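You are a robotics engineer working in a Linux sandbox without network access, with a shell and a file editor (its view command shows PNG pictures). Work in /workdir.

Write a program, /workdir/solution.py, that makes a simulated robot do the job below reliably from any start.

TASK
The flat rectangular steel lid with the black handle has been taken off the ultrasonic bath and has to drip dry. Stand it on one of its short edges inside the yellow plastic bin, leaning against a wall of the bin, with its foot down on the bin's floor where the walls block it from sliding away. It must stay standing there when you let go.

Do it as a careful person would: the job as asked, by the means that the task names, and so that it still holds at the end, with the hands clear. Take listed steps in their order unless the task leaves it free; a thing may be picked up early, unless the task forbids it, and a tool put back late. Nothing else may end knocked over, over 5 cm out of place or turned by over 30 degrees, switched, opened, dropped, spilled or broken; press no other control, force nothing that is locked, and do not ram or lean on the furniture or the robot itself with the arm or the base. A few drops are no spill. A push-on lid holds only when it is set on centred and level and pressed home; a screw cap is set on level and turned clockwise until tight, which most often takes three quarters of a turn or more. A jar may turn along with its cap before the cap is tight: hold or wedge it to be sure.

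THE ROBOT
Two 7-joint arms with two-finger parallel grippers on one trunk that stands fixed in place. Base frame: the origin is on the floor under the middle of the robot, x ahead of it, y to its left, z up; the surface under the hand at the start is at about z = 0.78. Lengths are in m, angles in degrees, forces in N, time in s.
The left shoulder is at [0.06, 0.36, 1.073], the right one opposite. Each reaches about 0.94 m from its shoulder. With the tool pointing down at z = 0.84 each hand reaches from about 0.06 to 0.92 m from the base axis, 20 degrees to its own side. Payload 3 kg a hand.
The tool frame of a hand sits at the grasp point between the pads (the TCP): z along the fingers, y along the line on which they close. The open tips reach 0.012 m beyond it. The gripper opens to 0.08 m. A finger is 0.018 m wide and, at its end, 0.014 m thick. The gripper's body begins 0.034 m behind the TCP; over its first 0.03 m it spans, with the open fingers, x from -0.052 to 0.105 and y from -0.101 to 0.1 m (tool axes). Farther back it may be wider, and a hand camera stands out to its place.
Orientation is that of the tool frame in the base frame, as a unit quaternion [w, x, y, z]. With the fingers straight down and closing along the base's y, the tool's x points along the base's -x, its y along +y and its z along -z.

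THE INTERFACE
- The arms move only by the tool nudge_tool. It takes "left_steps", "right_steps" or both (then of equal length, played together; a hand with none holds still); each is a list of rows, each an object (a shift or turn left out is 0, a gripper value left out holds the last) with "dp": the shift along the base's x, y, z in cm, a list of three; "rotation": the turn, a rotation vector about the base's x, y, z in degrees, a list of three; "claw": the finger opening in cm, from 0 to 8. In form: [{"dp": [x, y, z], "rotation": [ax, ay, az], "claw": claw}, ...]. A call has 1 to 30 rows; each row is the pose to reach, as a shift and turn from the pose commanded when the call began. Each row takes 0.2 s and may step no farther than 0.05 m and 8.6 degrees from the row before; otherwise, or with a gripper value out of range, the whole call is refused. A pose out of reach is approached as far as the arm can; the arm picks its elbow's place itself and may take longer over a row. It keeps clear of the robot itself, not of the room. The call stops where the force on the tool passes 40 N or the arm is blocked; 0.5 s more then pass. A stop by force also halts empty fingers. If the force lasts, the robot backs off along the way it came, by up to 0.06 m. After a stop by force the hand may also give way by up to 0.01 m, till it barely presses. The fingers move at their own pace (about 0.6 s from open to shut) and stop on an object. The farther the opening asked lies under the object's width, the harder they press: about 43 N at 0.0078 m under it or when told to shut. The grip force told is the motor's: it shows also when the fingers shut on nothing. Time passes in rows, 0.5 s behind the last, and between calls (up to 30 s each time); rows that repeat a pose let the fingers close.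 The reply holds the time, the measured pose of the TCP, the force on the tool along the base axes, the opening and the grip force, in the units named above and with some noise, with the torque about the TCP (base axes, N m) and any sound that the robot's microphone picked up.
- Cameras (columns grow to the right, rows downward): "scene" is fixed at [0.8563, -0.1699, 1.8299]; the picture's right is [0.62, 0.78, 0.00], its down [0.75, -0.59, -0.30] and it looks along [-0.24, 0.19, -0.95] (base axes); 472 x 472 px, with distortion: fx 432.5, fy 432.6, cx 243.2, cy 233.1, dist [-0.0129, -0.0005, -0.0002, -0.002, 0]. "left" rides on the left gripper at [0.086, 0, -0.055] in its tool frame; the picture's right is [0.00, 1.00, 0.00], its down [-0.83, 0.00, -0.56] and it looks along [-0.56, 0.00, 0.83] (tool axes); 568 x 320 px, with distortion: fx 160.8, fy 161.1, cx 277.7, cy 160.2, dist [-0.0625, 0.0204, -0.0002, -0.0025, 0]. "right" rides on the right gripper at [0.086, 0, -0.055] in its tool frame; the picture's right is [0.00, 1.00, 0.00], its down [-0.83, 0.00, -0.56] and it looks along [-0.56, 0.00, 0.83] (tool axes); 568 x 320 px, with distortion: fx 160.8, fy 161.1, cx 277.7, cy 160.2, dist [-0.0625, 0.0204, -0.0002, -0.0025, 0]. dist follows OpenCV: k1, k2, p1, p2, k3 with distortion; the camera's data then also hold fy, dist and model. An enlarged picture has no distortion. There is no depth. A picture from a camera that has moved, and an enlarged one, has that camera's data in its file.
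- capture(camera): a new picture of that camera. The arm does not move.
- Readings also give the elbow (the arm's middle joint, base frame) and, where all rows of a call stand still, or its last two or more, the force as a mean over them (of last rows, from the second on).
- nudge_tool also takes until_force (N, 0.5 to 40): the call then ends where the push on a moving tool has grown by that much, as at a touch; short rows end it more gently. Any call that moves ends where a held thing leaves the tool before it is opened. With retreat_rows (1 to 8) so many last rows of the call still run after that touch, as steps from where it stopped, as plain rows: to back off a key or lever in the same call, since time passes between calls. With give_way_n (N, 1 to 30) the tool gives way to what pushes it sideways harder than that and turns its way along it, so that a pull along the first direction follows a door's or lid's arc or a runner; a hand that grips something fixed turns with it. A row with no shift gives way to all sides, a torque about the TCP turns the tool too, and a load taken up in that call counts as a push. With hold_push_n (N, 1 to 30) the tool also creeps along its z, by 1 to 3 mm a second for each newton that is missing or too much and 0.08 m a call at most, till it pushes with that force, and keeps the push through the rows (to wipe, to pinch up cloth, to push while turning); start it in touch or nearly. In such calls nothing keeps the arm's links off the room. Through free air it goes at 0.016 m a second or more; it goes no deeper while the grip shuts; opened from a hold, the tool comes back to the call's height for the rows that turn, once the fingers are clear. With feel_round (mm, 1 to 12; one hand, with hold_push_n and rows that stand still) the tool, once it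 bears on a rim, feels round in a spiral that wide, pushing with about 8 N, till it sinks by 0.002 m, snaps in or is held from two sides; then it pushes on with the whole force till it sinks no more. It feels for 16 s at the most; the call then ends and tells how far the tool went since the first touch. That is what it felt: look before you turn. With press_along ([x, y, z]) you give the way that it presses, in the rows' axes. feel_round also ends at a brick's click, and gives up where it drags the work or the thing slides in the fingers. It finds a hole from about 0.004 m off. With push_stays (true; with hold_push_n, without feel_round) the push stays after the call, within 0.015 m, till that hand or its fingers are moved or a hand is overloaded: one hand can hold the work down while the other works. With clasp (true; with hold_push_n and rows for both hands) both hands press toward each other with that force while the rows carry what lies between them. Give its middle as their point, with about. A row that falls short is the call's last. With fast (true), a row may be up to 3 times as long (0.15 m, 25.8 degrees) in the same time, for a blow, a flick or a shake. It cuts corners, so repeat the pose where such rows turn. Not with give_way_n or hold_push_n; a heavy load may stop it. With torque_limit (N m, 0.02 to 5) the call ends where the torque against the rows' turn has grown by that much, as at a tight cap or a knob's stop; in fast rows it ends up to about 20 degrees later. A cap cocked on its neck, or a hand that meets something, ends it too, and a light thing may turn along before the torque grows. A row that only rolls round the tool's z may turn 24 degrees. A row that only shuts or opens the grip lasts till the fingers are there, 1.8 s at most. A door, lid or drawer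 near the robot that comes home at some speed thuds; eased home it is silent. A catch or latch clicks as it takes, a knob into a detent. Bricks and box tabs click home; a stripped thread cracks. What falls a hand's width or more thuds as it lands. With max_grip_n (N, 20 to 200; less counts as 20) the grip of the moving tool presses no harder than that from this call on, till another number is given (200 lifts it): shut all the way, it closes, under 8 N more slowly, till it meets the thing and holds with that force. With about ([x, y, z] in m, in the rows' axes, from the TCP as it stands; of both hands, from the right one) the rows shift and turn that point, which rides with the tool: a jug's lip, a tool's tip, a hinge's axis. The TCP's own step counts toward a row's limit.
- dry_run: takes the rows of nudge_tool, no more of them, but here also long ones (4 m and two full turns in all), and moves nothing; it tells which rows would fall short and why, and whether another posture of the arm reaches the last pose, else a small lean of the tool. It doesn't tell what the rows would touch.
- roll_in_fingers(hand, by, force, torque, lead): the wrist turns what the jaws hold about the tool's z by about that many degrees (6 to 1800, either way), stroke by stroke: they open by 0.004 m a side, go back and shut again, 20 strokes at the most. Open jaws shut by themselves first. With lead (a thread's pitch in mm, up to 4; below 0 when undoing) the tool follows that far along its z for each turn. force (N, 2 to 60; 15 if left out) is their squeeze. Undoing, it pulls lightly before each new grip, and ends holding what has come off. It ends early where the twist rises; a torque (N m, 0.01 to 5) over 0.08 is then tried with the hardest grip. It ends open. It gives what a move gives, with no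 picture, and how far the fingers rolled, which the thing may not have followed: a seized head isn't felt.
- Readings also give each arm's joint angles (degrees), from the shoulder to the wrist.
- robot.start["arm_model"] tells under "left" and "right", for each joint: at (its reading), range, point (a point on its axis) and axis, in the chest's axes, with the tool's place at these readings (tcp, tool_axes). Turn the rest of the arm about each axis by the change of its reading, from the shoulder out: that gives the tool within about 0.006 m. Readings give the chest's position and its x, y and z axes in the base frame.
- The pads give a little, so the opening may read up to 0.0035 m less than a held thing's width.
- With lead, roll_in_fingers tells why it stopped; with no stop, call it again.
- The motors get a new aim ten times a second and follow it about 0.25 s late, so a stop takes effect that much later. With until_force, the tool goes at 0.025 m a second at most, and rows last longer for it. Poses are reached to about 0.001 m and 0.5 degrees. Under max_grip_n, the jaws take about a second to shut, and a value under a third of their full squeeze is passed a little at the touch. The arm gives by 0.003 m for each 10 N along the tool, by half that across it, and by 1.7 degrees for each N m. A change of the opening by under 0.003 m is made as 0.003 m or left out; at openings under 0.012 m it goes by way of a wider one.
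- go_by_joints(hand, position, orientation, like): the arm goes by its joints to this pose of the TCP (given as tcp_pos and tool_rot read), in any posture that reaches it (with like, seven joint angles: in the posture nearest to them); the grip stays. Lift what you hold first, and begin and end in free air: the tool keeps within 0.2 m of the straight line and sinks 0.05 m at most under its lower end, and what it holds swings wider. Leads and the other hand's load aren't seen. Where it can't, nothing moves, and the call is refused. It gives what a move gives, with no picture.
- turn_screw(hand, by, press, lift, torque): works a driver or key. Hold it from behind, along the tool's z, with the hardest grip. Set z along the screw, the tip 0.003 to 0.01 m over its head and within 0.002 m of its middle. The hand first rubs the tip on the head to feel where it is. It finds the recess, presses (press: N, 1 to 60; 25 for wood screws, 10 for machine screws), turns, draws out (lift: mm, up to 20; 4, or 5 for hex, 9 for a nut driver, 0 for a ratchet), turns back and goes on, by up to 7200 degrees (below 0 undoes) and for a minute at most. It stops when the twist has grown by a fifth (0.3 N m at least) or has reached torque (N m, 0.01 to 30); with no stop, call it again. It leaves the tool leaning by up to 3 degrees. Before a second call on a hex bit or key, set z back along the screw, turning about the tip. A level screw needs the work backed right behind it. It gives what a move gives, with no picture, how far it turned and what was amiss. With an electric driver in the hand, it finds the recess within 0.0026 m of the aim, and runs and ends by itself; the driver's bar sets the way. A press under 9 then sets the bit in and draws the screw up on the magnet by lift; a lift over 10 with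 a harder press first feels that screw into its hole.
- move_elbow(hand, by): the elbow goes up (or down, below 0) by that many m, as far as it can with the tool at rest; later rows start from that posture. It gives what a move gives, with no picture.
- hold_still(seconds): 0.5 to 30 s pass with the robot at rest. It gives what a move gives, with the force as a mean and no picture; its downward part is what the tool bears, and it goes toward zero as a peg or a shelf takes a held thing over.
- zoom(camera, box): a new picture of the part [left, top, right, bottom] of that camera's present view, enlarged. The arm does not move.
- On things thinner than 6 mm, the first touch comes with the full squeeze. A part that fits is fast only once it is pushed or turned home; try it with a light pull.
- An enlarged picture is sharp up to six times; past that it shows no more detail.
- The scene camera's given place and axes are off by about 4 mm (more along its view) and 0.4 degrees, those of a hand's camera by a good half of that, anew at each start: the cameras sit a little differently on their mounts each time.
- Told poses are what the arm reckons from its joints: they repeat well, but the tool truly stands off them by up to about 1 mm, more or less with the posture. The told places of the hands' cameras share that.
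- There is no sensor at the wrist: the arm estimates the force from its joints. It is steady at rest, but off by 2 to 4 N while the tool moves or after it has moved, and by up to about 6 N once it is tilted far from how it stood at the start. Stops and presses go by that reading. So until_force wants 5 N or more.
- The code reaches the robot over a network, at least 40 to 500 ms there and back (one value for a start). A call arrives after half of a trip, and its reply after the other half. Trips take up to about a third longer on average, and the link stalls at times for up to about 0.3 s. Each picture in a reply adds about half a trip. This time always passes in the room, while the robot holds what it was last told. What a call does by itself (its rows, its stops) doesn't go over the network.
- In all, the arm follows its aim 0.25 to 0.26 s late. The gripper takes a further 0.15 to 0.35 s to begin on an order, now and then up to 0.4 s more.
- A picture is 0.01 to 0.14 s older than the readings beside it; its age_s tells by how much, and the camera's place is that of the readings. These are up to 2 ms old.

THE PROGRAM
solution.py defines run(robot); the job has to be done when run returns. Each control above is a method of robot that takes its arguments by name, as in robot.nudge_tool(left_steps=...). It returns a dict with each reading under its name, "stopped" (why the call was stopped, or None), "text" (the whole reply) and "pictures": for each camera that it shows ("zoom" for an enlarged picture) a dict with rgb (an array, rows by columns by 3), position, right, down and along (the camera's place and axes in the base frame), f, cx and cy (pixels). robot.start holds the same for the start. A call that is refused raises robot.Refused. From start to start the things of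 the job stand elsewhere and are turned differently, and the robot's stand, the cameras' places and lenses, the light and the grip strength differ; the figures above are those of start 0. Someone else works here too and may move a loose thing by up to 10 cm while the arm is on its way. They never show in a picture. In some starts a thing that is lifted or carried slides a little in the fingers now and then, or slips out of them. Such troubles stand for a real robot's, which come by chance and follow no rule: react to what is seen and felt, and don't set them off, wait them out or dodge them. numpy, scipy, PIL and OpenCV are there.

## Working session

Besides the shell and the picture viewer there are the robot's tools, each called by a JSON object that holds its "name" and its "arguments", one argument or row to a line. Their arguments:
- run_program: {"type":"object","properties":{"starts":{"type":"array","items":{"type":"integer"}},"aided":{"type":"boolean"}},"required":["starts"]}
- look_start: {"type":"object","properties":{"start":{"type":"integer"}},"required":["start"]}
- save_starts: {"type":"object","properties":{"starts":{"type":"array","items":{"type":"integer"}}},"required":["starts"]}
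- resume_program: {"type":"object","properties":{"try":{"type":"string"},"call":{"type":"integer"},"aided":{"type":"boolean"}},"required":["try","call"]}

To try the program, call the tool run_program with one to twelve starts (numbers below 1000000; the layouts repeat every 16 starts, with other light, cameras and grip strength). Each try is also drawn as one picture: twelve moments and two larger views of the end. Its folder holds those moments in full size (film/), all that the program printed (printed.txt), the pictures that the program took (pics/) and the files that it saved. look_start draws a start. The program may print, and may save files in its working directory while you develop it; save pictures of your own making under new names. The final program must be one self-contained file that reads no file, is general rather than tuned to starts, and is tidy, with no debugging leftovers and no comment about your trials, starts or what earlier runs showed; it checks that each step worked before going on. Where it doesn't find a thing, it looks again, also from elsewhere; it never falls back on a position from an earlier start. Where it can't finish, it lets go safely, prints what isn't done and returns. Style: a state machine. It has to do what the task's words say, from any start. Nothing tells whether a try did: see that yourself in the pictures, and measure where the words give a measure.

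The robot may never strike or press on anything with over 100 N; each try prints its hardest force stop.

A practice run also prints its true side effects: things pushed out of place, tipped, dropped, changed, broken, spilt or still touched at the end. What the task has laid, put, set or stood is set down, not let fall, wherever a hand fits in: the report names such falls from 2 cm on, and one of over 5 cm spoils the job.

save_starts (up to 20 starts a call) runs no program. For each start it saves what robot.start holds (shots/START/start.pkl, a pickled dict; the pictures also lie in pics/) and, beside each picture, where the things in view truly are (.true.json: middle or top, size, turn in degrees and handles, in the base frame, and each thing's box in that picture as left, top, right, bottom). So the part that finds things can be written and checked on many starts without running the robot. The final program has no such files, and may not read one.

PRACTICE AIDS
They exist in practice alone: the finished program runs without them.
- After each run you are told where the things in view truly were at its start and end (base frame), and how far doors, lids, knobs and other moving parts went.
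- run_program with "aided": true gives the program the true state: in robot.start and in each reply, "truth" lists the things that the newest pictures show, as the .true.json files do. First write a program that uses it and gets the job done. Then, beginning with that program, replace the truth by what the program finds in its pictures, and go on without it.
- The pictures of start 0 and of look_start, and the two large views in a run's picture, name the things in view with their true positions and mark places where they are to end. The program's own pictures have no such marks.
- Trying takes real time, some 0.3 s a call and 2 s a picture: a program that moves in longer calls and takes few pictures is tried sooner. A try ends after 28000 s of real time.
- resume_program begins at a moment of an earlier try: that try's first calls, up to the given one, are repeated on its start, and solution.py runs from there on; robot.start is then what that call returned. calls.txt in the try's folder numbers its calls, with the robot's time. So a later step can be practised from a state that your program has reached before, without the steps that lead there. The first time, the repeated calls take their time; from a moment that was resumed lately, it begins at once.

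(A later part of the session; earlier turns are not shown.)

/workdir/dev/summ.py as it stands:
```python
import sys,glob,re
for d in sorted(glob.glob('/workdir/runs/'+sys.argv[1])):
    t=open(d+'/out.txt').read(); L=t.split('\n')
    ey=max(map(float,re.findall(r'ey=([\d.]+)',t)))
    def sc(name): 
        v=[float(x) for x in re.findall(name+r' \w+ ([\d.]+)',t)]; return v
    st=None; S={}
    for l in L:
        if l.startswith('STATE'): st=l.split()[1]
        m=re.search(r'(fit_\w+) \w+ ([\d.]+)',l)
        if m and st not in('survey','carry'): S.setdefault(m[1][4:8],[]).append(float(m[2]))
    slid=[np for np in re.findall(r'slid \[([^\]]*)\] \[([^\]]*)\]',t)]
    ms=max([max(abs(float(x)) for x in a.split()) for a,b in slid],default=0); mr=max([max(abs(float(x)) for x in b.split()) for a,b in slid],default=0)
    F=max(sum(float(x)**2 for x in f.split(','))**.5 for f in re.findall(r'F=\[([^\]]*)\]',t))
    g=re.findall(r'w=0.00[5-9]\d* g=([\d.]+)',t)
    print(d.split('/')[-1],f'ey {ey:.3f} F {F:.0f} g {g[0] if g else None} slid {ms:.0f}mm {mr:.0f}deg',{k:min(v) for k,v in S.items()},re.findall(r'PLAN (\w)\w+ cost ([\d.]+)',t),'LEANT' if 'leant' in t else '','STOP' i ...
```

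```bash
cd /workdir && python dev/summ.py '024_*'; grep WATCH runs/024_*/out.txt | cut -c1-200; sed -n '/STATE lower/,$p' runs/024_start71/out.txt | cut -c1-260
```

```text
024_start64 ey 0.353 F 5 g 28.6 slid 3mm 1deg {'lyin': 0.53, 'held': 0.79, 'bin': 0.79, 'lid': 0.8} [('l', '1.96'), ('l', '2.17')]   
024_start65 ey 0.334 F 5 g 33.6 slid 6mm 1deg {'lyin': 0.32, 'held': 0.76, 'bin': 0.87, 'lid': 0.83} [('l', '2.87'), ('l', '2.25')]   
024_start66 ey 0.309 F 8 g 27.3 slid 6mm 1deg {'lyin': 0.81, 'held': 0.76, 'bin': 0.77, 'lid': 0.83} [('l', '5.03')]   
024_start67 ey 0.344 F 4 g 27.0 slid 4mm 0deg {'lyin': 0.86, 'held': 0.74, 'bin': 0.83, 'lid': 0.81} [('l', '4.90')]   
024_start68 ey 0.345 F 4 g 42.9 slid 8mm 8deg {'lyin': 0.86, 'held': 0.8, 'bin': 0.84, 'lid': 0.87} [('l', '1.88')]   
024_start69 ey 0.350 F 4 g 22.2 slid 5mm 2deg {'lyin': 0.24, 'held': 0.79, 'bin': 0.84, 'lid': 0.8} [('l', '4.01'), ('l', '4.60')]   
024_start70 ey 0.357 F 5 g 36.9 slid 6mm 1deg {'lyin': 0.4, 'held': 0.67, 'bin': 0.77, 'lid': 0.82} [('l', '3.81'), ('l', '4.90')]   
024_start71 ey 0.338 F 5 g 40.2 slid 3mm 1deg {'lyin': 0.88, 'held': 0.78, 'bin': 0.66, 'lid': 0.31} [('l', '3.62')]   
runs/024_start64/out.txt:WATCH held (-1, -1) tilt 76 yaw 41.0 c [-5.0, 34.0, 135.0] want [4.0, -36.0, 135.0] bin [0.731, -0.139] 54.0 0 foot 0.784
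runs/024_start64/out.txt:WATCH free (-1, -1) tilt 74 yaw 41.0 c [-7.0, 31.0, 134.0] want [4.0, -36.0, 135.0] bin [0.731, -0.139] 54.0 0 foot 0.784
runs/024_start64/out.txt:WATCH later (-1, -1) tilt 74 yaw 41.0 c [-7.0, 31.0, 134.0] want [4.0, -36.0, 135.0] bin [0.731, -0.139] 54.0 0 foot 0.784
runs/024_start65/out.txt:WATCH held (1, 1) tilt 76 yaw 48.0 c [-5.0, 34.0, 136.0] want [-4.0, 36.0, 135.0] bin [0.849, -0.126] 46.0 0 foot 0.784
runs/024_start65/out.txt:WATCH free (1, 1) tilt 76 yaw 44.0 c [-5.0, 35.0, 135.0] want [-4.0, 36.0, 135.0] bin [0.849, -0.126] 46.0 0 foot 0.784
runs/024_start65/out.txt:WATCH later (1, 1) tilt 76 yaw 44.0 c [-5.0, 35.0, 135.0] want [-4.0, 36.0, 135.0] bin [0.849, -0.126] 46.0 0 foot 0.784
runs/024_start66/out.txt:WATCH held (-1, -1) tilt 75 yaw 42.0 c [6.0, -34.0, 135.0] want [4.0, -36.0, 135.0] bin [0.864, -0.104] 79.0 0 foot 0.784
runs/024_start66/out.txt:WATCH free (-1, -1) tilt 75 yaw 42.0 c [6.0, -34.0, 135.0] want [4.0, -36.0, 135.0] bin [0.864, -0.104] 79.0 0 foot 0.784
runs/024_start66/out.txt:WATCH later (-1, -1) tilt 75 yaw 42.0 c [6.0, -34.0, 135.0] want [4.0, -36.0, 135.0] bin [0.864, -0.104] 79.0 0 foot 0.784
runs/024_start67/out.txt:WATCH held (1, -1) tilt 76 yaw -43.0 c [-5.0, -34.0, 135.0] want [-4.0, -36.0, 135.0] bin [0.819, -0.009] 139.0 0 foot 0.784
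runs/024_start67/out.txt:WATCH free (1, -1) tilt 74 yaw -42.0 c [-6.0, -31.0, 134.0] want [-4.0, -36.0, 135.0] bin [0.819, -0.009] 139.0 0 foot 0.784
runs/024_start67/out.txt:WATCH later (1, -1) tilt 74 yaw -42.0 c [-6.0, -31.0, 134.0] want [-4.0, -36.0, 135.0] bin [0.819, -0.009] 139.0 0 foot 0.784
runs/024_start68/out.txt:WATCH held (-1, 1) tilt 75 yaw -38.0 c [6.0, 35.0, 136.0] want [4.0, 36.0, 135.0] bin [0.816, -0.095] -115.0 0 foot 0.784
runs/024_start68/out.txt:WATCH free (-1, 1) tilt 73 yaw -40.0 c [8.0, 28.0, 134.0] want [4.0, 36.0, 135.0] bin [0.816, -0.095] -115.0 0 foot 0.784
runs/024_start68/out.txt:WATCH later (-1, 1) tilt 73 yaw -40.0 c [8.0, 28.0, 134.0] want [4.0, 36.0, 135.0] bin [0.816, -0.095] -115.0 0 foot 0.784
runs/024_start69/out.txt:WATCH held (1, -1) tilt 76 yaw -41.0 c [-5.0, -34.0, 135.0] want [-4.0, -36.0, 135.0] bin [0.872, -0.018] 101.0 0 foot 0.784
runs/024_start69/out.txt:WATCH free (1, -1) tilt 72 yaw -40.0 c [-7.0, -27.0, 134.0] want [-4.0, -36.0, 135.0] bin [0.872, -0.018] 101.0 0 foot 0.784
runs/024_start69/out.txt:WATCH later (1, -1) tilt 72 yaw -40.0 c [-7.0, -27.0, 134.0] want [-4.0, -36.0, 135.0] bin [0.872, -0.018] 101.0 0 foot 0.784
runs/024_start70/out.txt:WATCH held (1, -1) tilt 77 yaw -47.0 c [-3.0, -37.0, 136.0] want [-4.0, -36.0, 135.0] bin [0.74, 0.053] 106.0 0 foot 0.784
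runs/024_start70/out.txt:WATCH free (1, -1) tilt 77 yaw -44.0 c [-4.0, -37.0, 135.0] want [-4.0, -36.0, 135.0] bin [0.74, 0.054] 106.0 0 foot 0.784
runs/024_start70/out.txt:WATCH later (1, -1) tilt 77 yaw -44.0 c [-4.0, -37.0, 135.0] want [-4.0, -36.0, 135.0] bin [0.74, 0.054] 106.0 0 foot 0.784
runs/024_start71/out.txt:WATCH held (1, -1) tilt 76 yaw -43.0 c [-5.0, -35.0, 135.0] want [-4.0, -36.0, 135.0] bin [0.809, -0.135] 90.0 0 foot 0.784
runs/024_start71/out.txt:WATCH free (1, -1) tilt 41 yaw 0.0 c [-23.0, -18.0, 102.0] want [-4.0, -36.0, 135.0] bin [0.808, -0.136] 90.0 0 foot 0.784
runs/024_start71/out.txt:WATCH later (1, -1) tilt 41 yaw 0.0 c [-23.0, -18.0, 102.0] want [-4.0, -36.0, 135.0] bin [0.808, -0.136] 90.0 0 foot 0.784
STATE lower
    #42 fit_held_lid slr 0.82 0.76/0.80/0.90 [0.81, -0.149, 1.058] hd -123 sl 79.5 slid [-2.3 -0.4  1.3] [-0.1  0.1  0.1] ERR [ 1.2 -0.5 -1.4] -0.5
    #42 fit_bin slr 0.74 0.66/0.84 [0.803, -0.137, 0.78] hd 92 sl 0.0  ERR [1.1 2.3 0.5] -0.2
  #43 nudge_tool t=48.5 right n=2 p=[0.7938, -0.162, 1.17] F=[-1.1, 0.1, -4.3] w=0.0059 g=39.7 q=[29, 32, -20, 66, 10, 69, 43]   
    #46 fit_held_lid slr 0.80 0.74/0.76/0.90 [0.805, -0.148, 1.059] hd -122 sl 80.3 slid [ 0.1 -0.  -0.7] [ 0.  -0.2  0.1] ERR [ 0.8 -1.  -0.5] -1.8
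    #46 fit_bin slr 0.75 0.73/0.76 [0.803, -0.137, 0.78] hd 92 sl 0.0  ERR [1.  1.7 0.5] -0.3
  #47 nudge_tool t=55.0 right n=10 p=[0.7946, -0.1624, 1.0378] F=[-2.0, 0.6, -0.6] w=0.0059 g=40.2 q=[30, 33, -19, 82, 11, 51, 41]   
    #50 fit_held_lid slr 0.81 0.76/0.79/0.89 [0.805, -0.146, 0.924] hd -122 sl 79.9 slid [ 3.3 -0.2  2.7] [ 0.1 -0.3 -0.1] ERR [-0.1 -0.1 -3.8] -4.4
    #50 fit_bin slr 0.76 0.83/0.71 [0.803, -0.138, 0.78] hd 92 sl 0.0  ERR [0.7 1.4 0.5] -0.2
  #51 nudge_tool t=58.3 right n=10 p=[0.8172, -0.1684, 1.0331] F=[-3.0, -1.4, 0.8] w=0.0059 g=39.9 q=[30, 37, -21, 78, 12, 49, 53]   
STATE touch_down
  #52 nudge_tool t=62.0 right n=17 p=[0.8171, -0.168, 1.0212] F=[-1.5, -0.4, -1.0] w=0.0059 g=40.2 q=[30, 37, -21, 80, 13, 47, 54]   stopped in row 16 (right hand): the force on the tool changed by as much as was asked; the commanded pose now lies on the row's
    #55 fit_held_lid slr 0.78 0.67/0.80/0.89 [0.838, -0.15, 0.906] hd -135 sl 75.9 slid [-1.6 -0.5  3.3] [-0.1 -0.  -0.3] ERR [ 2.3 -0.8 -5.8] -1.9
    #55 fit_bin slr 0.76 0.83/0.69 [0.809, -0.133, 0.78] hd 89 sl 0.0  ERR [0.4 1.6 0.5] -0.6
STATE release
WATCH held (1, -1) tilt 76 yaw -43.0 c [-5.0, -35.0, 135.0] want [-4.0, -36.0, 135.0] bin [0.809, -0.135] 90.0 0 foot 0.784
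  #57 nudge_tool t=64.7 right n=2 p=[0.8176, -0.1684, 1.021] F=[-2.0, 0.8, -0.9] w=0.0552 g=0.6 q=[30, 38, -20, 79, 13, 47, 53]   
  #58 nudge_tool t=66.5 right n=6 p=[0.7957, -0.1705, 1.0866] F=[-3.2, -0.8, 0.0] w=0.0552 g=0.0 q=[32, 30, -22, 81, 10, 52, 54]   
  #59 nudge_tool t=67.6 right n=3 p=[0.7962, -0.1703, 1.1306] F=[-1.0, -1.7, 0.9] w=0.0552 g=0.0 q=[31, 29, -22, 76, 10, 58, 55]   
  #60 go_by_joints t=69.8 right n=0 p=[0.4979, -0.2798, 1.1627] F=[1.0, -0.8, -1.7] w=0.0552 g=0.0 q=[6, -20, 4, 126, 1, 75, 9] like [0, 0, 0, 0, 0, 0, 0]  
STATE check
WATCH free (1, -1) tilt 41 yaw 0.0 c [-23.0, -18.0, 102.0] want [-4.0, -36.0, 135.0] bin [0.808, -0.136] 90.0 0 foot 0.784
  #62 hold_still t=72.5   
    #65 fit_lid slr 0.31 0.38/0.16/0.50 [0.836, -0.144, 0.904] hd -148 sl 73.1  ERR [17.5 23.9 25.3] -58.1
    #65 fit_bin slr 0.66 0.72/0.59 [0.808, -0.136, 0.78] hd 89 sl 0.0  ERR [0.  0.1 0.5] -0.7
  #66 hold_still t=83.4   
WATCH later (1, -1) tilt 41 yaw 0.0 c [-23.0, -18.0, 102.0] want [-4.0, -36.0, 135.0] bin [0.808, -0.136] 90.0 0 foot 0.784
STATE survey
    #70 fit_bin slr 0.67 0.65/0.68 [0.809, -0.135, 0.78] hd 89 sl 0.0  ERR [1.  1.3 0.5] -0.6
    #70 fit_bin slr 0.70 0.73/0.68 [0.805, -0.135, 0.78] hd -90 sl -0.0  ERR [-3.3  1.5  0.5] -0.1
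    #70 fit_lying_lid slr 0.46 0.45/0.48/0.46 [0.828, -0.195, 0.783] hd -88 sl -0.0  ERR [  1.5 -36.5 -86.5] 1.6
    #73 fit_lying_lid slr 0.32 0.32/0.45/0.23 [0.825, -0.194, 0.783] hd -90 sl -0.0  ERR [ -0.6 -34.6 -86.5] 0.0
    #73 fit_lying_lid slr 0.62 0.61/0.48/0.81 [1.121, -0.195, 0.783] hd 78 sl -0.0  ERR [295.  -35.5 -86.5] -12.3
    #73 fit_lying_lid slr 0.69 0.74/0.77/0.57 [0.745, -0.604, 0.783] hd -179 sl -0.0  ERR [ -81.5 -444.7  -86.5] -89.4
    #76 fit_lying_lid slr 0.52 0.60/0.52/0.46 [0.743, -0.6, 0.783] hd 180 sl -0.0  ERR [ -83.1 -441.4  -86.5] 89.9
    #76 fit_lid slr 0.50 0.58/0.45/0.47 [0.819, -0.136, 0.905] hd 107 sl 72.5  ERR [ 0.5 14.  26.5] 16.6
    #76 fit_lid slr 0.54 0.65/0.39/0.64 [0.829, -0.096, 0.868] hd 88 sl 45.1  ERR [ 3.7 54.1 -5.4] -2.3
    #76 fit_lid slr 0.37 0.50/0.20/0.52 [0.778, -0.106, 0.907] hd 46 sl 80.3  ERR [-57.3  44.7  27. ] -44.4
    #76 fit_lid slr 0.39 0.64/0.18/0.53 [0.791, -0.095, 0.867] hd 85 sl 45.9  ERR [-34.2  54.7  -6.7] -4.8
    #76 fit_lid slr 0.38 0.43/0.22/0.59 [0.826, -0.143, 0.916] hd -147 sl 69.8  ERR [ 6.7 26.2 37.7] -57.1
    #76 fit_lid slr 0.89 0.88/0.88/0.90 [0.825, -0.164, 0.874] hd -90 sl 41.8  ERR [-1.1  3.7  1. ] -0.2
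    #76 fit_lid slr 0.20 0.38/0.04/0.56 [0.768, -0.144, 0.902] hd -16 sl 73.0  ERR [-66.9  22.6  23.1] 74.4
    #76 fit_lid slr 0.41 0.70/0.19/0.54 [0.795, -0.16, 0.884] hd -91 sl 42.4  ERR [-30.7   7.7  11.6] -1.0
    #76 fit_lying_lid slr 0.88 0.86/0.88/0.91 [0.825, -0.164, 0.874] hd -90 sl 41.6  ERR [-0.9  3.5  1. ] -0.5
    #79 fit_lying_lid slr 0.84 0.83/0.82/0.85 [0.826, -0.165, 0.873] hd -90 sl 41.4  ERR [-0.   2.1  0.7] -0.2
    #79 fit_bin slr 0.82 0.74/0.90 [0.805, -0.135, 0.78] hd -90 sl -0.0  ERR [-3.2  0.8  0.5] -0.4
    #79 fit_bin slr 0.82 0.87/0.78 [0.809, -0.139, 0.78] hd 89 sl 0.0  ERR [ 1.1 -2.9  0.5] -1.3
Done: the lid stands in the bin.
```

View /workdir/runs/024_start71/film.png

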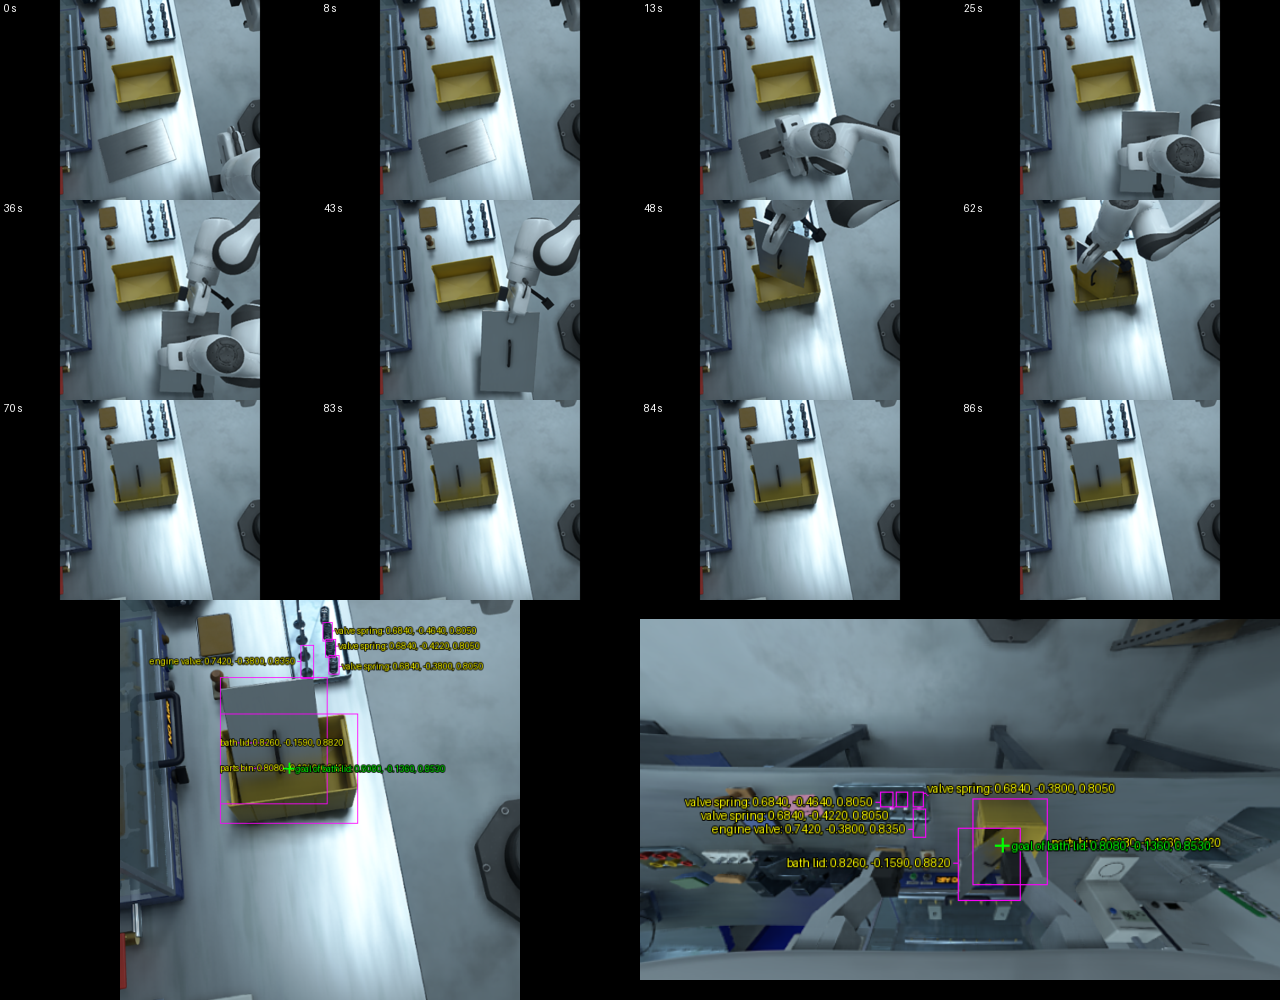

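```bash
cd /workdir && cat dev/statics.py; sed -n 50,62p runs/024_start71/calls.txt | cut -c1-160; cat > solution.py <<'EOF'
def run(robot):
    def w(tag):
        r=robot.capture(camera='scene'); t=r['truth']; t=t['things'] if isinstance(t,dict) else t
        for o in t:
            if o['name'] in('bath lid','parts bin'): print(tag,o['name'][-3:],o['centre'],o['yaw'],o['tilt'],end=' | ')
        print()
    w('held')
    for c in (1.0,1.6,2.5,5.5):
        r=robot.nudge_tool(right_steps=[{'claw':c}]*2); w(f"{c} {r['right_width']}")
    robot.hold_still(seconds=3); w('later')
EOF
```

```text
import numpy as np
from scipy.optimize import linprog
W,L,H=0.168,0.262,0.121; XF,XR,YF,YR=0.067,0.071,0.109,0.114; hc=0.0045
def need(contacts,com):
    def ok(mu):
        cols=[]
        for p,n in contacts:
            n=n/np.linalg.norm(n); t=np.cross(n,[.3,.5,.81]); t/=np.linalg.norm(t); u=np.cross(n,t)
            for k in np.arange(16)*np.pi/8:
                f=n+mu*(np.cos(k)*t+np.sin(k)*u); cols.append([*f,*np.cross(p-com,f)])
        A=np.array(cols).T
        return linprog(np.ones(A.shape[1]),A_eq=A,b_eq=[0,0,1,0,0,0],A_ub=np.ones((1,A.shape[1])),b_ub=[3.]).status==0
    lo,hi=0,1
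    for _ in range(9):
        m=(lo+hi)/2
        if ok(m): hi=m
        else: lo=m
    return hi
X,Y,Z=np.eye(3)
def pose(A,th,a):
    th,a=np.radians([th,a]); n=np.array([np.cos(th),np.sin(th),0]); e=np.array([np.sin(th),-np.cos(th),0])
    u=np.cos(a)*n+np.sin(a)*Z; w=-np.sin(a)*n+np.cos(a)*Z; B=A+W*e
    return B,u,w,(A+B)/2+L/2*u+hc*w
for a in (42,46,52,62,68,72,75,78,80,83):
    A=np.array([XR-H/np.tan(np.radians(a)),W/2,0]); B,u,w,c=pose(A,0,a); s=H/u[2]
    print('straight',a,round(need([(A,Z),(B,Z),(A+s*u,w),(B+s*u,w)],c),2),end=' | ')
print()
for th in (5,10,15,20,25,30,35,40,43,46,49):
    t=np.radians(th); d=(XF+XR-W*np.sin(t))/np.cos(t); a=np.degrees(np.arctan2(H,d))
    A=np.array([-XF,0,0]); B,u,w,c=pose(A,th,a); s=H/u[2]; nr=np.cross(Y,u); nr*=-np.sign(nr[0]); ne=np.cross(X,u); ne*=-np.sign(ne[1])
    base=[(A,Z),(B,Z),(A,X),(B+s*u,nr)]
    print(f'yaw {th} slope {a:.0f}: A only {need(base,c):.2f}; B at end wall {need(base+[(B,Y)],c):.2f}; A in corner/top on end rim {need(base+[(A+s*u,ne)],c):.2f}; no wall {need([base[0],base[1],base[3]],c):.2f}')
50 55.4 s capture
51 58.3 s nudge_tool
52 62.0 s nudge_tool
53 62.0 s zoom
54 62.1 s zoom
55 62.3 s capture
56 62.9 s capture
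57 64.7 s nudge_tool
58 66.5 s nudge_tool
59 67.6 s nudge_tool
60 69.8 s go_by_joints
61 69.8 s capture
62 72.5 s hold_still
```

{"name": "resume_program", "arguments": {
  "try": "024_start71",
  "call": 56,
  "aided": true
}}

```text
start 71: the program ran to its end; ended at 72 s after 11 calls; force stops 0; side effects: none; picture: runs/025_start71/film.png
truly, at the start (base frame, m): bath lid middle [0.874, 0.094, 0.796], turned 10.0 degrees; parts bin middle [0.802, -0.139, 0.842], turned 92.0 degrees; tester probe middle [1.027, 0.33, 1.089], slid to 0.0 (shut 0.0, open 0.11); valve spring middle [0.684, -0.38, 0.805], turned -90.0 degrees; valve spring middle [0.684, -0.422, 0.805], turned -50.0 degrees
truly, at the end (base frame, m): bath lid middle [0.842, -0.141, 0.915], turned 47.0 degrees; parts bin middle [0.809, -0.135, 0.842], turned 90.0 degrees; air pressure selector middle [1.027, -0.171, 0.814], turned to 45.0 degrees (shut -45.0, open 45.0); engine valve middle [0.742, -0.38, 0.835], turned -90.0 degrees; felt dauber middle [0.93, -0.37, 0.813], turned -90.0 degrees; blow-off hood middle [1.137, -0.23, 1.064], turned to -0.0 degrees (shut 0.0, open 105.0); valve spring middle [0.684, -0.38, 0.805], turned -90.0 degrees; engine valve middle [0.742, -0.422, 0.835], turned -90.0 degrees; valve spring middle [0.684, -0.422, 0.805], turned -50.0 degrees; blow-off stop button middle [1.032, -0.378, 0.808], slid to -0.0 (shut 0.0, open 0.004); engine valve middle [0.742, -0.464, 0.835], turned -90.0 degrees; valve spring middle [0.684, -0.464, 0.805], turned -10.0 degrees; blow-off start button middle [1.032, -0.43, 0.808], slid to -0.0 (shut 0.0, open 0.004); engine valve middle [0.742, -0.506, 0.835], turned -90.0 degrees; long steel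 tray middle [0.712, -0.48, 0.791], turned -90.0 degrees; oil pad middle [0.93, -0.5, 0.788], turned -90.0 degrees
truly, parts that move: tester probe slides from 0 (shut) to 110 (open) mm: 0 at the start, 0 to 0 on the way, 0 at the end; air valve lever turns from 0 (shut) to 90 (open) degrees: 0 at the start, 0 to 0 on the way, 0 at the end; air pressure selector turns from -45 (shut) to 45 (open) degrees: 45 at the start, 45 to 45 on the way, 45 at the end; blow-off hood turns from 0 (shut) to 105 (open) degrees: -0 at the start, -0 to -0 on the way, -0 at the end; blow-off stop button slides from 0 (shut) to 4 (open) mm: -0 at the start, -0 to -0 on the way, -0 at the end; blow-off start button slides from 0 (shut) to 4 (open) mm: -0 at the start, -0 to -0 on the way, -0 at the end
held lid [0.844, -0.14, 0.915] 47.0 76 | held bin [0.809, -0.135, 0.842] 90.0 0 | 
1.0 0.0099 lid [0.843, -0.14, 0.915] 47.0 76 | 1.0 0.0099 bin [0.809, -0.135, 0.842] 90.0 0 | 
1.6 0.0158 lid [0.842, -0.141, 0.915] 47.0 75 | 1.6 0.0158 bin [0.809, -0.135, 0.842] 90.0 0 | 
2.5 0.0248 lid [0.842, -0.141, 0.915] 47.0 75 | 2.5 0.0248 bin [0.809, -0.135, 0.842] 90.0 0 | 
5.5 0.0549 lid [0.842, -0.141, 0.915] 47.0 75 | 5.5 0.0549 bin [0.809, -0.135, 0.842] 90.0 0 | 
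later lid [0.842, -0.141, 0.915] 47.0 75 | later bin [0.809, -0.135, 0.842] 90.0 0 |
```

```bash
cd /workdir && cat > solution.py <<'EOF'
def run(robot):
    def w(tag):
        r=robot.capture(camera='scene'); t=r['truth']; t=t['things'] if isinstance(t,dict) else t
        for o in t:
            if o['name'] in('bath lid','parts bin'): print(tag,o['name'][-3:],o['centre'],o['yaw'],o['tilt'],end=' | ')
        print()
    w('held')
    for c in (5.5,):
        r=robot.nudge_tool(right_steps=[{'claw':c}]*2); w(f"{c} {r['right_width']}")
    robot.hold_still(seconds=1); w('later')
    robot.hold_still(seconds=3); w('later')
EOF
python dev/statics.py
```

```text
straight 42 0.41 | straight 46 0.46 | straight 52 0.5 | straight 62 0.45 | straight 68 0.37 | straight 72 0.3 | straight 75 0.24 | straight 78 0.19 | straight 80 0.15 | straight 83 0.1 | 
yaw 5 slope 44: A only 1.00; B at end wall 0.49; A in corner/top on end rim 0.63; no wall 1.00
yaw 10 slope 48: A only 1.00; B at end wall 0.47; A in corner/top on end rim 0.56; no wall 1.00
yaw 15 slope 51: A only 1.00; B at end wall 0.44; A in corner/top on end rim 0.49; no wall 1.00
yaw 20 slope 55: A only 1.00; B at end wall 0.40; A in corner/top on end rim 0.43; no wall 1.00
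yaw 25 slope 59: A only 1.00; B at end wall 0.35; A in corner/top on end rim 0.37; no wall 1.00
yaw 30 slope 63: A only 0.89; B at end wall 0.30; A in corner/top on end rim 0.32; no wall 0.89
yaw 35 slope 67: A only 0.76; B at end wall 0.26; A in corner/top on end rim 0.26; no wall 0.76
yaw 40 slope 72: A only 0.61; B at end wall 0.21; A in corner/top on end rim 0.21; no wall 0.61
yaw 43 slope 75: A only 0.51; B at end wall 0.18; A in corner/top on end rim 0.17; no wall 0.51
yaw 46 slope 78: A only 0.38; B at end wall 0.15; A in corner/top on end rim 0.13; no wall 0.38
yaw 49 slope 82: A only 0.25; B at end wall 0.11; A in corner/top on end rim 0.09; no wall 0.25
```

{"name": "resume_program", "arguments": {
  "try": "024_start71",
  "call": 56,
  "aided": true
}}

```text
start 71: the program ran to its end; ended at 70 s after 7 calls; force stops 0; side effects: none; picture: runs/026_start71/film.png
truly, at the start (base frame, m): bath lid middle [0.874, 0.094, 0.796], turned 10.0 degrees; parts bin middle [0.802, -0.139, 0.842], turned 92.0 degrees; tester probe middle [1.027, 0.33, 1.089], slid to 0.0 (shut 0.0, open 0.11); valve spring middle [0.684, -0.38, 0.805], turned -90.0 degrees; valve spring middle [0.684, -0.422, 0.805], turned -50.0 degrees
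truly, at the end (base frame, m): bath lid middle [0.837, -0.143, 0.914], turned 49.0 degrees; parts bin middle [0.809, -0.135, 0.842], turned 90.0 degrees; air pressure selector middle [1.027, -0.171, 0.814], turned to 45.0 degrees (shut -45.0, open 45.0); engine valve middle [0.742, -0.38, 0.835], turned -90.0 degrees; felt dauber middle [0.93, -0.37, 0.813], turned -90.0 degrees; blow-off hood middle [1.137, -0.23, 1.064], turned to -0.0 degrees (shut 0.0, open 105.0); valve spring middle [0.684, -0.38, 0.805], turned -90.0 degrees; engine valve middle [0.742, -0.422, 0.835], turned -90.0 degrees; valve spring middle [0.684, -0.422, 0.805], turned -50.0 degrees; blow-off stop button middle [1.032, -0.378, 0.808], slid to -0.0 (shut 0.0, open 0.004); engine valve middle [0.742, -0.464, 0.835], turned -90.0 degrees; valve spring middle [0.684, -0.464, 0.805], turned -10.0 degrees; blow-off start button middle [1.032, -0.43, 0.808], slid to -0.0 (shut 0.0, open 0.004); engine valve middle [0.742, -0.506, 0.835], turned -90.0 degrees; long steel tray middle [0.712, -0.48, 0.791], turned -90.0 degrees; oil pad middle [0.93, -0.5, 0.788], turned -90.0 degrees
truly, parts that move: tester probe slides from 0 (shut) to 110 (open) mm: 0 at the start, 0 to 0 on the way, 0 at the end; air pressure selector turns from -45 (shut) to 45 (open) degrees: 45 at the start, 45 to 45 on the way, 45 at the end; blow-off hood turns from 0 (shut) to 105 (open) degrees: -0 at the start, -0 to -0 on the way, -0 at the end; blow-off stop button slides from 0 (shut) to 4 (open) mm: -0 at the start, -0 to -0 on the way, -0 at the end; blow-off start button slides from 0 (shut) to 4 (open) mm: -0 at the start, -0 to -0 on the way, -0 at the end
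held lid [0.844, -0.14, 0.915] 47.0 76 | held bin [0.809, -0.135, 0.842] 90.0 0 | 
5.5 0.0552 lid [0.837, -0.143, 0.914] 49.0 73 | 5.5 0.0552 bin [0.809, -0.135, 0.842] 90.0 0 | 
later lid [0.837, -0.143, 0.914] 49.0 73 | later bin [0.809, -0.135, 0.842] 90.0 0 | 
later lid [0.837, -0.143, 0.914] 49.0 73 | later bin [0.809, -0.135, 0.842] 90.0 0 |
```

```bash
cd /workdir && for s in 64 68 66; do echo == $s; sed -n '/STATE carry/,/STATE release/p' runs/024_start$s/out.txt | grep -v "^  #" | cut -c1-200; done
```

```text
== 64
STATE carry
    #54 fit_bin slr 0.88 0.90/0.85 [0.745, -0.153, 0.78] hd 51 sl 0.0  ERR [ 1.  -0.1  0.5] -0.4
    #54 fit_bin slr 0.88 0.87/0.89 [0.74, -0.148, 0.78] hd -129 sl -0.0  ERR [-4.   5.   0.5] -0.1
STATE lower
    #58 fit_held_lid slr 0.81 0.88/0.73/0.83 [0.733, -0.156, 1.062] hd -91 sl 79.9 slid [-2.8 -0.4 -2.5] [ 0.4  0.7 -0.4] ERR [ 0.9 -1.2 -1.2] 1.7
    #58 fit_bin slr 0.83 0.77/0.89 [0.738, -0.149, 0.78] hd -129 sl -0.0  ERR [-6.1  3.7  0.5] 0.0
    #62 fit_held_lid slr 0.79 0.82/0.73/0.83 [0.73, -0.156, 1.058] hd -96 sl 80.1 slid [ 0.1 -0.5 -0.5] [-0.2  0.2  0.1] ERR [ 1.1 -1.  -0.5] 1.7
    #62 fit_bin slr 0.82 0.78/0.86 [0.738, -0.15, 0.78] hd -129 sl -0.0  ERR [-5.9  3.5  0.5] 0.1
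    #66 fit_held_lid slr 0.81 0.76/0.80/0.88 [0.729, -0.156, 0.928] hd -95 sl 80.1 slid [ 0.6 -0.1 -0.4] [0.1 0.1 0.1] ERR [-0.  -0.6 -0.7] 3.0
    #66 fit_bin slr 0.82 0.76/0.88 [0.735, -0.148, 0.78] hd -129 sl -0.0  ERR [-9.   4.9  0.5] 0.1
STATE touch_down
    #71 fit_held_lid slr 0.84 0.79/0.86/0.86 [0.701, -0.136, 0.912] hd -82 sl 75.7 slid [ 0.6 -0.1 -0.3] [0.  0.1 0.4] ERR [-0.6 -1.4 -0.2] 2.5
    #71 fit_bin slr 0.79 0.72/0.87 [0.729, -0.14, 0.78] hd -126 sl -0.0  ERR [-2.2 -0.6  0.5] -0.3
STATE release
== 68
STATE carry
    #39 fit_bin slr 0.88 0.88/0.89 [0.811, -0.106, 0.78] hd -111 sl -0.0  ERR [ 2.9 -1.3  0.5] 0.2
    #39 fit_bin slr 0.88 0.86/0.90 [0.819, -0.11, 0.78] hd 69 sl 0.0  ERR [10.8 -4.7  0.5] 0.2
STATE lower
    #43 fit_held_lid slr 0.82 0.74/0.92/0.80 [0.821, -0.13, 1.053] hd 180 sl 77.2 slid [-0.6  0.1  7.6] [ 0.2 -7.6  0.7] ERR [ 10.8 -13.6  -4.4] -38.1
    #43 fit_bin slr 0.89 0.88/0.91 [0.809, -0.105, 0.78] hd -111 sl -0.0  ERR [ 0.9 -0.4  0.5] -0.1
    #47 fit_held_lid slr 0.87 0.80/0.92/0.89 [0.811, -0.121, 1.06] hd -155 sl 80.6 slid [-2.5  1.9 -2.2] [ 0.8 -1.6 -0. ] ERR [ 14.  -16.4  -5.8] -49.3
    #47 fit_bin slr 0.84 0.83/0.85 [0.808, -0.105, 0.78] hd -111 sl -0.0  ERR [ 0.2 -0.2  0.5] -0.1
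    #51 fit_held_lid slr 0.80 0.77/0.78/0.84 [0.796, -0.103, 0.933] hd -106 sl 76.9 slid [-0.1 -1.  -4.6] [-0.4  8.1 -0.4] ERR [ 2.5 -4.1 -0.5] -2.8
    #51 fit_bin slr 0.86 0.87/0.85 [0.809, -0.101, 0.78] hd -112 sl -0.0  ERR [-0.4  0.1  0.5] 0.5
STATE touch_down
    #56 fit_held_lid slr 0.84 0.84/0.81/0.86 [0.836, -0.125, 0.914] hd -159 sl 75.4 slid [-0.9 -0.4  0.2] [-0.3 -0.2  0.4] ERR [ 2.7 -5.2  0.8] -5.8
    #56 fit_bin slr 0.87 0.86/0.88 [0.816, -0.094, 0.78] hd -115 sl -0.0  ERR [0.4 0.8 0.5] -0.1
STATE release
== 66
STATE carry
    #39 fit_bin slr 0.90 0.90/0.90 [0.854, -0.098, 0.78] hd 76 sl -0.0  ERR [ 0.2 -2.9  0.5] -0.2
    #39 fit_bin slr 0.85 0.79/0.90 [0.848, -0.096, 0.78] hd -104 sl 0.0  ERR [-5.8 -0.5  0.5] 0.1
STATE lower
    #43 fit_held_lid slr 0.84 0.88/0.73/0.91 [0.856, -0.092, 1.052] hd 103 sl 80.2 slid [ 6.3 -1.1  1.8] [-0.4  0.7  0.2] ERR [-4.2 -2.4 -3.9] -2.0
    #43 fit_bin slr 0.88 0.90/0.86 [0.853, -0.097, 0.78] hd 76 sl -0.0  ERR [-0.8 -2.1  0.5] 0.2
    #47 fit_held_lid slr 0.83 0.82/0.74/0.92 [0.861, -0.087, 1.062] hd 112 sl 79.5 slid [-2.8 -0.4 -0.7] [-0.1 -0.2 -0.3] ERR [-1.2 -2.1 -1. ] -0.4
    #47 fit_bin slr 0.86 0.87/0.84 [0.853, -0.097, 0.78] hd 76 sl -0.0  ERR [-0.7 -2.4  0.5] 0.4
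    #51 fit_held_lid slr 0.86 0.86/0.80/0.93 [0.858, -0.088, 0.928] hd 110 sl 80.3 slid [-0.5 -0.1 -0.3] [-0.1 -0.   0.2] ERR [-2.  -0.8 -0.2] 1.1
    #51 fit_bin slr 0.81 0.77/0.84 [0.855, -0.1, 0.78] hd 76 sl -0.0  ERR [ 1.  -4.6  0.5] 0.2
STATE touch_down
    #56 fit_held_lid slr 0.81 0.81/0.76/0.88 [0.89, -0.096, 0.91] hd 122 sl 76.0 slid [ 0.6 -0.1  0.2] [-0.2  0.2  0.4] ERR [-1.8 -1.4 -1.9] 1.1
    #56 fit_bin slr 0.81 0.84/0.77 [0.865, -0.108, 0.78] hd 80 sl -0.0  ERR [ 1.1 -4.3  0.5] 0.5
STATE release
```

```bash
cd /workdir && cat dev/cases.py dev/draw.py dev/common.py dev/t_slips.py dev/t_bias.py | cut -c1-220
```

```text
import sys; sys.path.insert(0,'/workdir/dev')
from draw import *
def cases(pattern,names=None):
    for d in sorted(glob.glob('/workdir/runs/'+pattern)):
        if not os.path.exists(d+'/cases.pkl'): continue
        L=pickle.load(open(d+'/log.pkl','rb'))
        for c in pickle.load(open(d+'/cases.pkl','rb')):
            if names and c['name'] not in names: continue
            c['run']=d.split('/')[-1]; c['pics']=[next(iter(L[i][2]['pictures'].values())) if i else L[0][2]['pictures'][cam] for cam,i,_,_ in c['views']]
            c['zoom']=any(L[i][0]=='zoom' for _,i,_,_ in c['views'])
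            c['V']=lambda c=c:[View(cam,p,b,Mount(*m)) for (cam,i,b,m),p in zip(c['views'],c['pics'])]
            yield c
def show(c,pose=None):
    t=[]
    for v,p in zip(c['V'](),c['pics']):
        P=c['pose'] if pose is None else pose
        E=bin_edges(v,P,c['args'][1] if len(c['args'])>1 else None) if c['name']=='fit_bin' else lid_edges(v,P,c['args'][-1])
        t.append(overlay(p,v,[(E,(255,0,0))],k=1.2,label=f"{c['run']} #{c['n']}"))
    return t
if __name__=='__main__':
    t=[]
    for a in sys.argv[1:]:
        r,n,name=a.split(':')
        c=[c for c in cases('*'+r) if c['n']==int(n) and name in c['name']][-1]; s=show(c); t+=s+[s[0]*0]*(3-len(s))
    sheet(t,3)
import sys,time; sys.path.insert(0,'/workdir/dev')
from t_vis import *
def overlay(pic,v,items,k=2,label=''):
    im=cv2.resize(np.ascontiguousarray(pic['rgb']),None,fx=k,fy=k,interpolation=cv2.INTER_CUBIC)
    for edges,col in items:
        for e in edges:
            for p in v.project(e.points): cv2.circle(im,tuple(int(round(((c+.5)*k-.5)*16)) for c in p),20,col,-1,cv2.LINE_AA,4)
    cv2.putText(im,label,(4,16),0,.5,(255,255,0),1)
    return im
def sheet(tiles,n,name='z'):
    h=max(t.shape[0] for t in tiles); w=max(t.shape[1] for t in tiles)
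    tiles=[np.pad(t,((0,h-t.shape[0]),(0,w-t.shape[1]),(0,0))) for t in tiles]
    while len(tiles)%n: tiles.append(tiles[0]*0)
    Image.fromarray(np.vstack([np.hstack(tiles[k:k+n]) for k in range(0,len(tiles),n)])).save(f'/workdir/pics/{name}.png')
if __name__=='__main__':
  tiles=[]
  for a in sys.argv[1:]:
    n,tag,cam=a.split(':'); d=glob.glob(f'runs/01*_start{n}')[0]
    s=start(int(n)%16); arms={h:Arm(s,h) for h in HANDS}
    for e in pickle.load(open(glob.glob(d+'/**/log.pkl',recursive=True)[0],'rb')):
        if (e['tag'],e['cam'])!=(tag,cam): continue
        T=e['T']; L=T['bath lid']; Bn=T['parts bin']
        b=shift(*Bn['centre'][:2],0.78)@turn(Z,Bn['yaw'])
        v=View(e['pic'],balls_of(arms,e['joints'])); flat=e['belief'] is None
        lid=shift(*L['centre'][:2],0.783)@turn(Z,L['yaw']) if flat else e['belief']
        l=fit_lid([v],lid,ON_BENCH if flat else ANYWHERE,b)
        tiles.append(overlay(e['pic'],v,[(lid_edges(v,lid,b)+bin_edges(v,b,lid),(0,255,0)),(lid_edges(v,l.pose,b),(255,0,0))],label=a,k=1.5))
  sheet(tiles,2)
import pickle, json, numpy as np, glob, os
def source():
    return ''.join(open(f).read() for f in sorted(glob.glob('/workdir/src/*.py')))
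def start(i): return pickle.load(open(f'/workdir/shots/{i}/start.pkl','rb'))
def truth(i):
    T={}
    for c in ['scene','left','right']:
        for o in json.load(open(f'/workdir/shots/{i}/pics/000_{c}.true.json'))['things']: T[o['name']]=o
    return T
import sys,glob,re
for d in sorted(sum([glob.glob('/workdir/runs/'+p) for p in sys.argv[1:]],[])):
    L=open(d+'/out.txt').read().split('\n'); o=[]
    for i,l in enumerate(L):
        if l.startswith('STATE lift'):
            a=re.search(r'p=\[[^,]*, [^,]*, ([^\]]*)\].*g=([\d.]+)',L[i-1]); b=re.search(r'p=\[[^,]*, [^,]*, ([^\]]*)\].*w=([\d.]+)',L[i+1])
            g=a[2]; o.append(f"{1000*(float(a[1])-.783):.0f}"+(f"SLIP@{100*(float(b[1])-float(a[1])):.0f}" if float(b[2])<.003 else ''))
    print(d.split('/')[-1].replace('_start',':'),g,*o,end=' | ')
import sys,time; sys.path.insert(0,'/workdir/dev')
from t_vis import *
for off in (0,-0.5,0.5):
  R={}
  for i in range(16):
    s=start(i); T=truth(i); arms={h:Arm(s,h) for h in HANDS}
    B=balls_of(arms,{h:s[h+'_joint angles'] for h in HANDS})
    L=T['bath lid']; Bn=T['parts bin']
    lid=shift(*L['centre'][:2],0.783)@turn(Z,L['yaw']); b=shift(*Bn['centre'][:2],0.78)@turn(Z,Bn['yaw'])
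    for cam in ('scene','right','left'):
        v=View(s['pictures'][cam],B); v.centre+=off
        f=fit_bin([v],b,lid); l=fit_lid([v],lid,ON_BENCH,b)
        if bin_score(f)>.5: R.setdefault(cam+' bin',[]).append(err(f.pose,Bn,360))
        if lid_score(l)>.5: R.setdefault(cam+' lid',[]).append(err(l.pose,L))
  print('off',off)
  for k,v in R.items(): print('  ',k,len(v),np.mean(v,0),np.std(v,0))
```

```bash
cd /workdir && python dev/cases.py 024_start68:43:held 024_start68:47:held 024_start68:51:held
```

```text
(no output)
```

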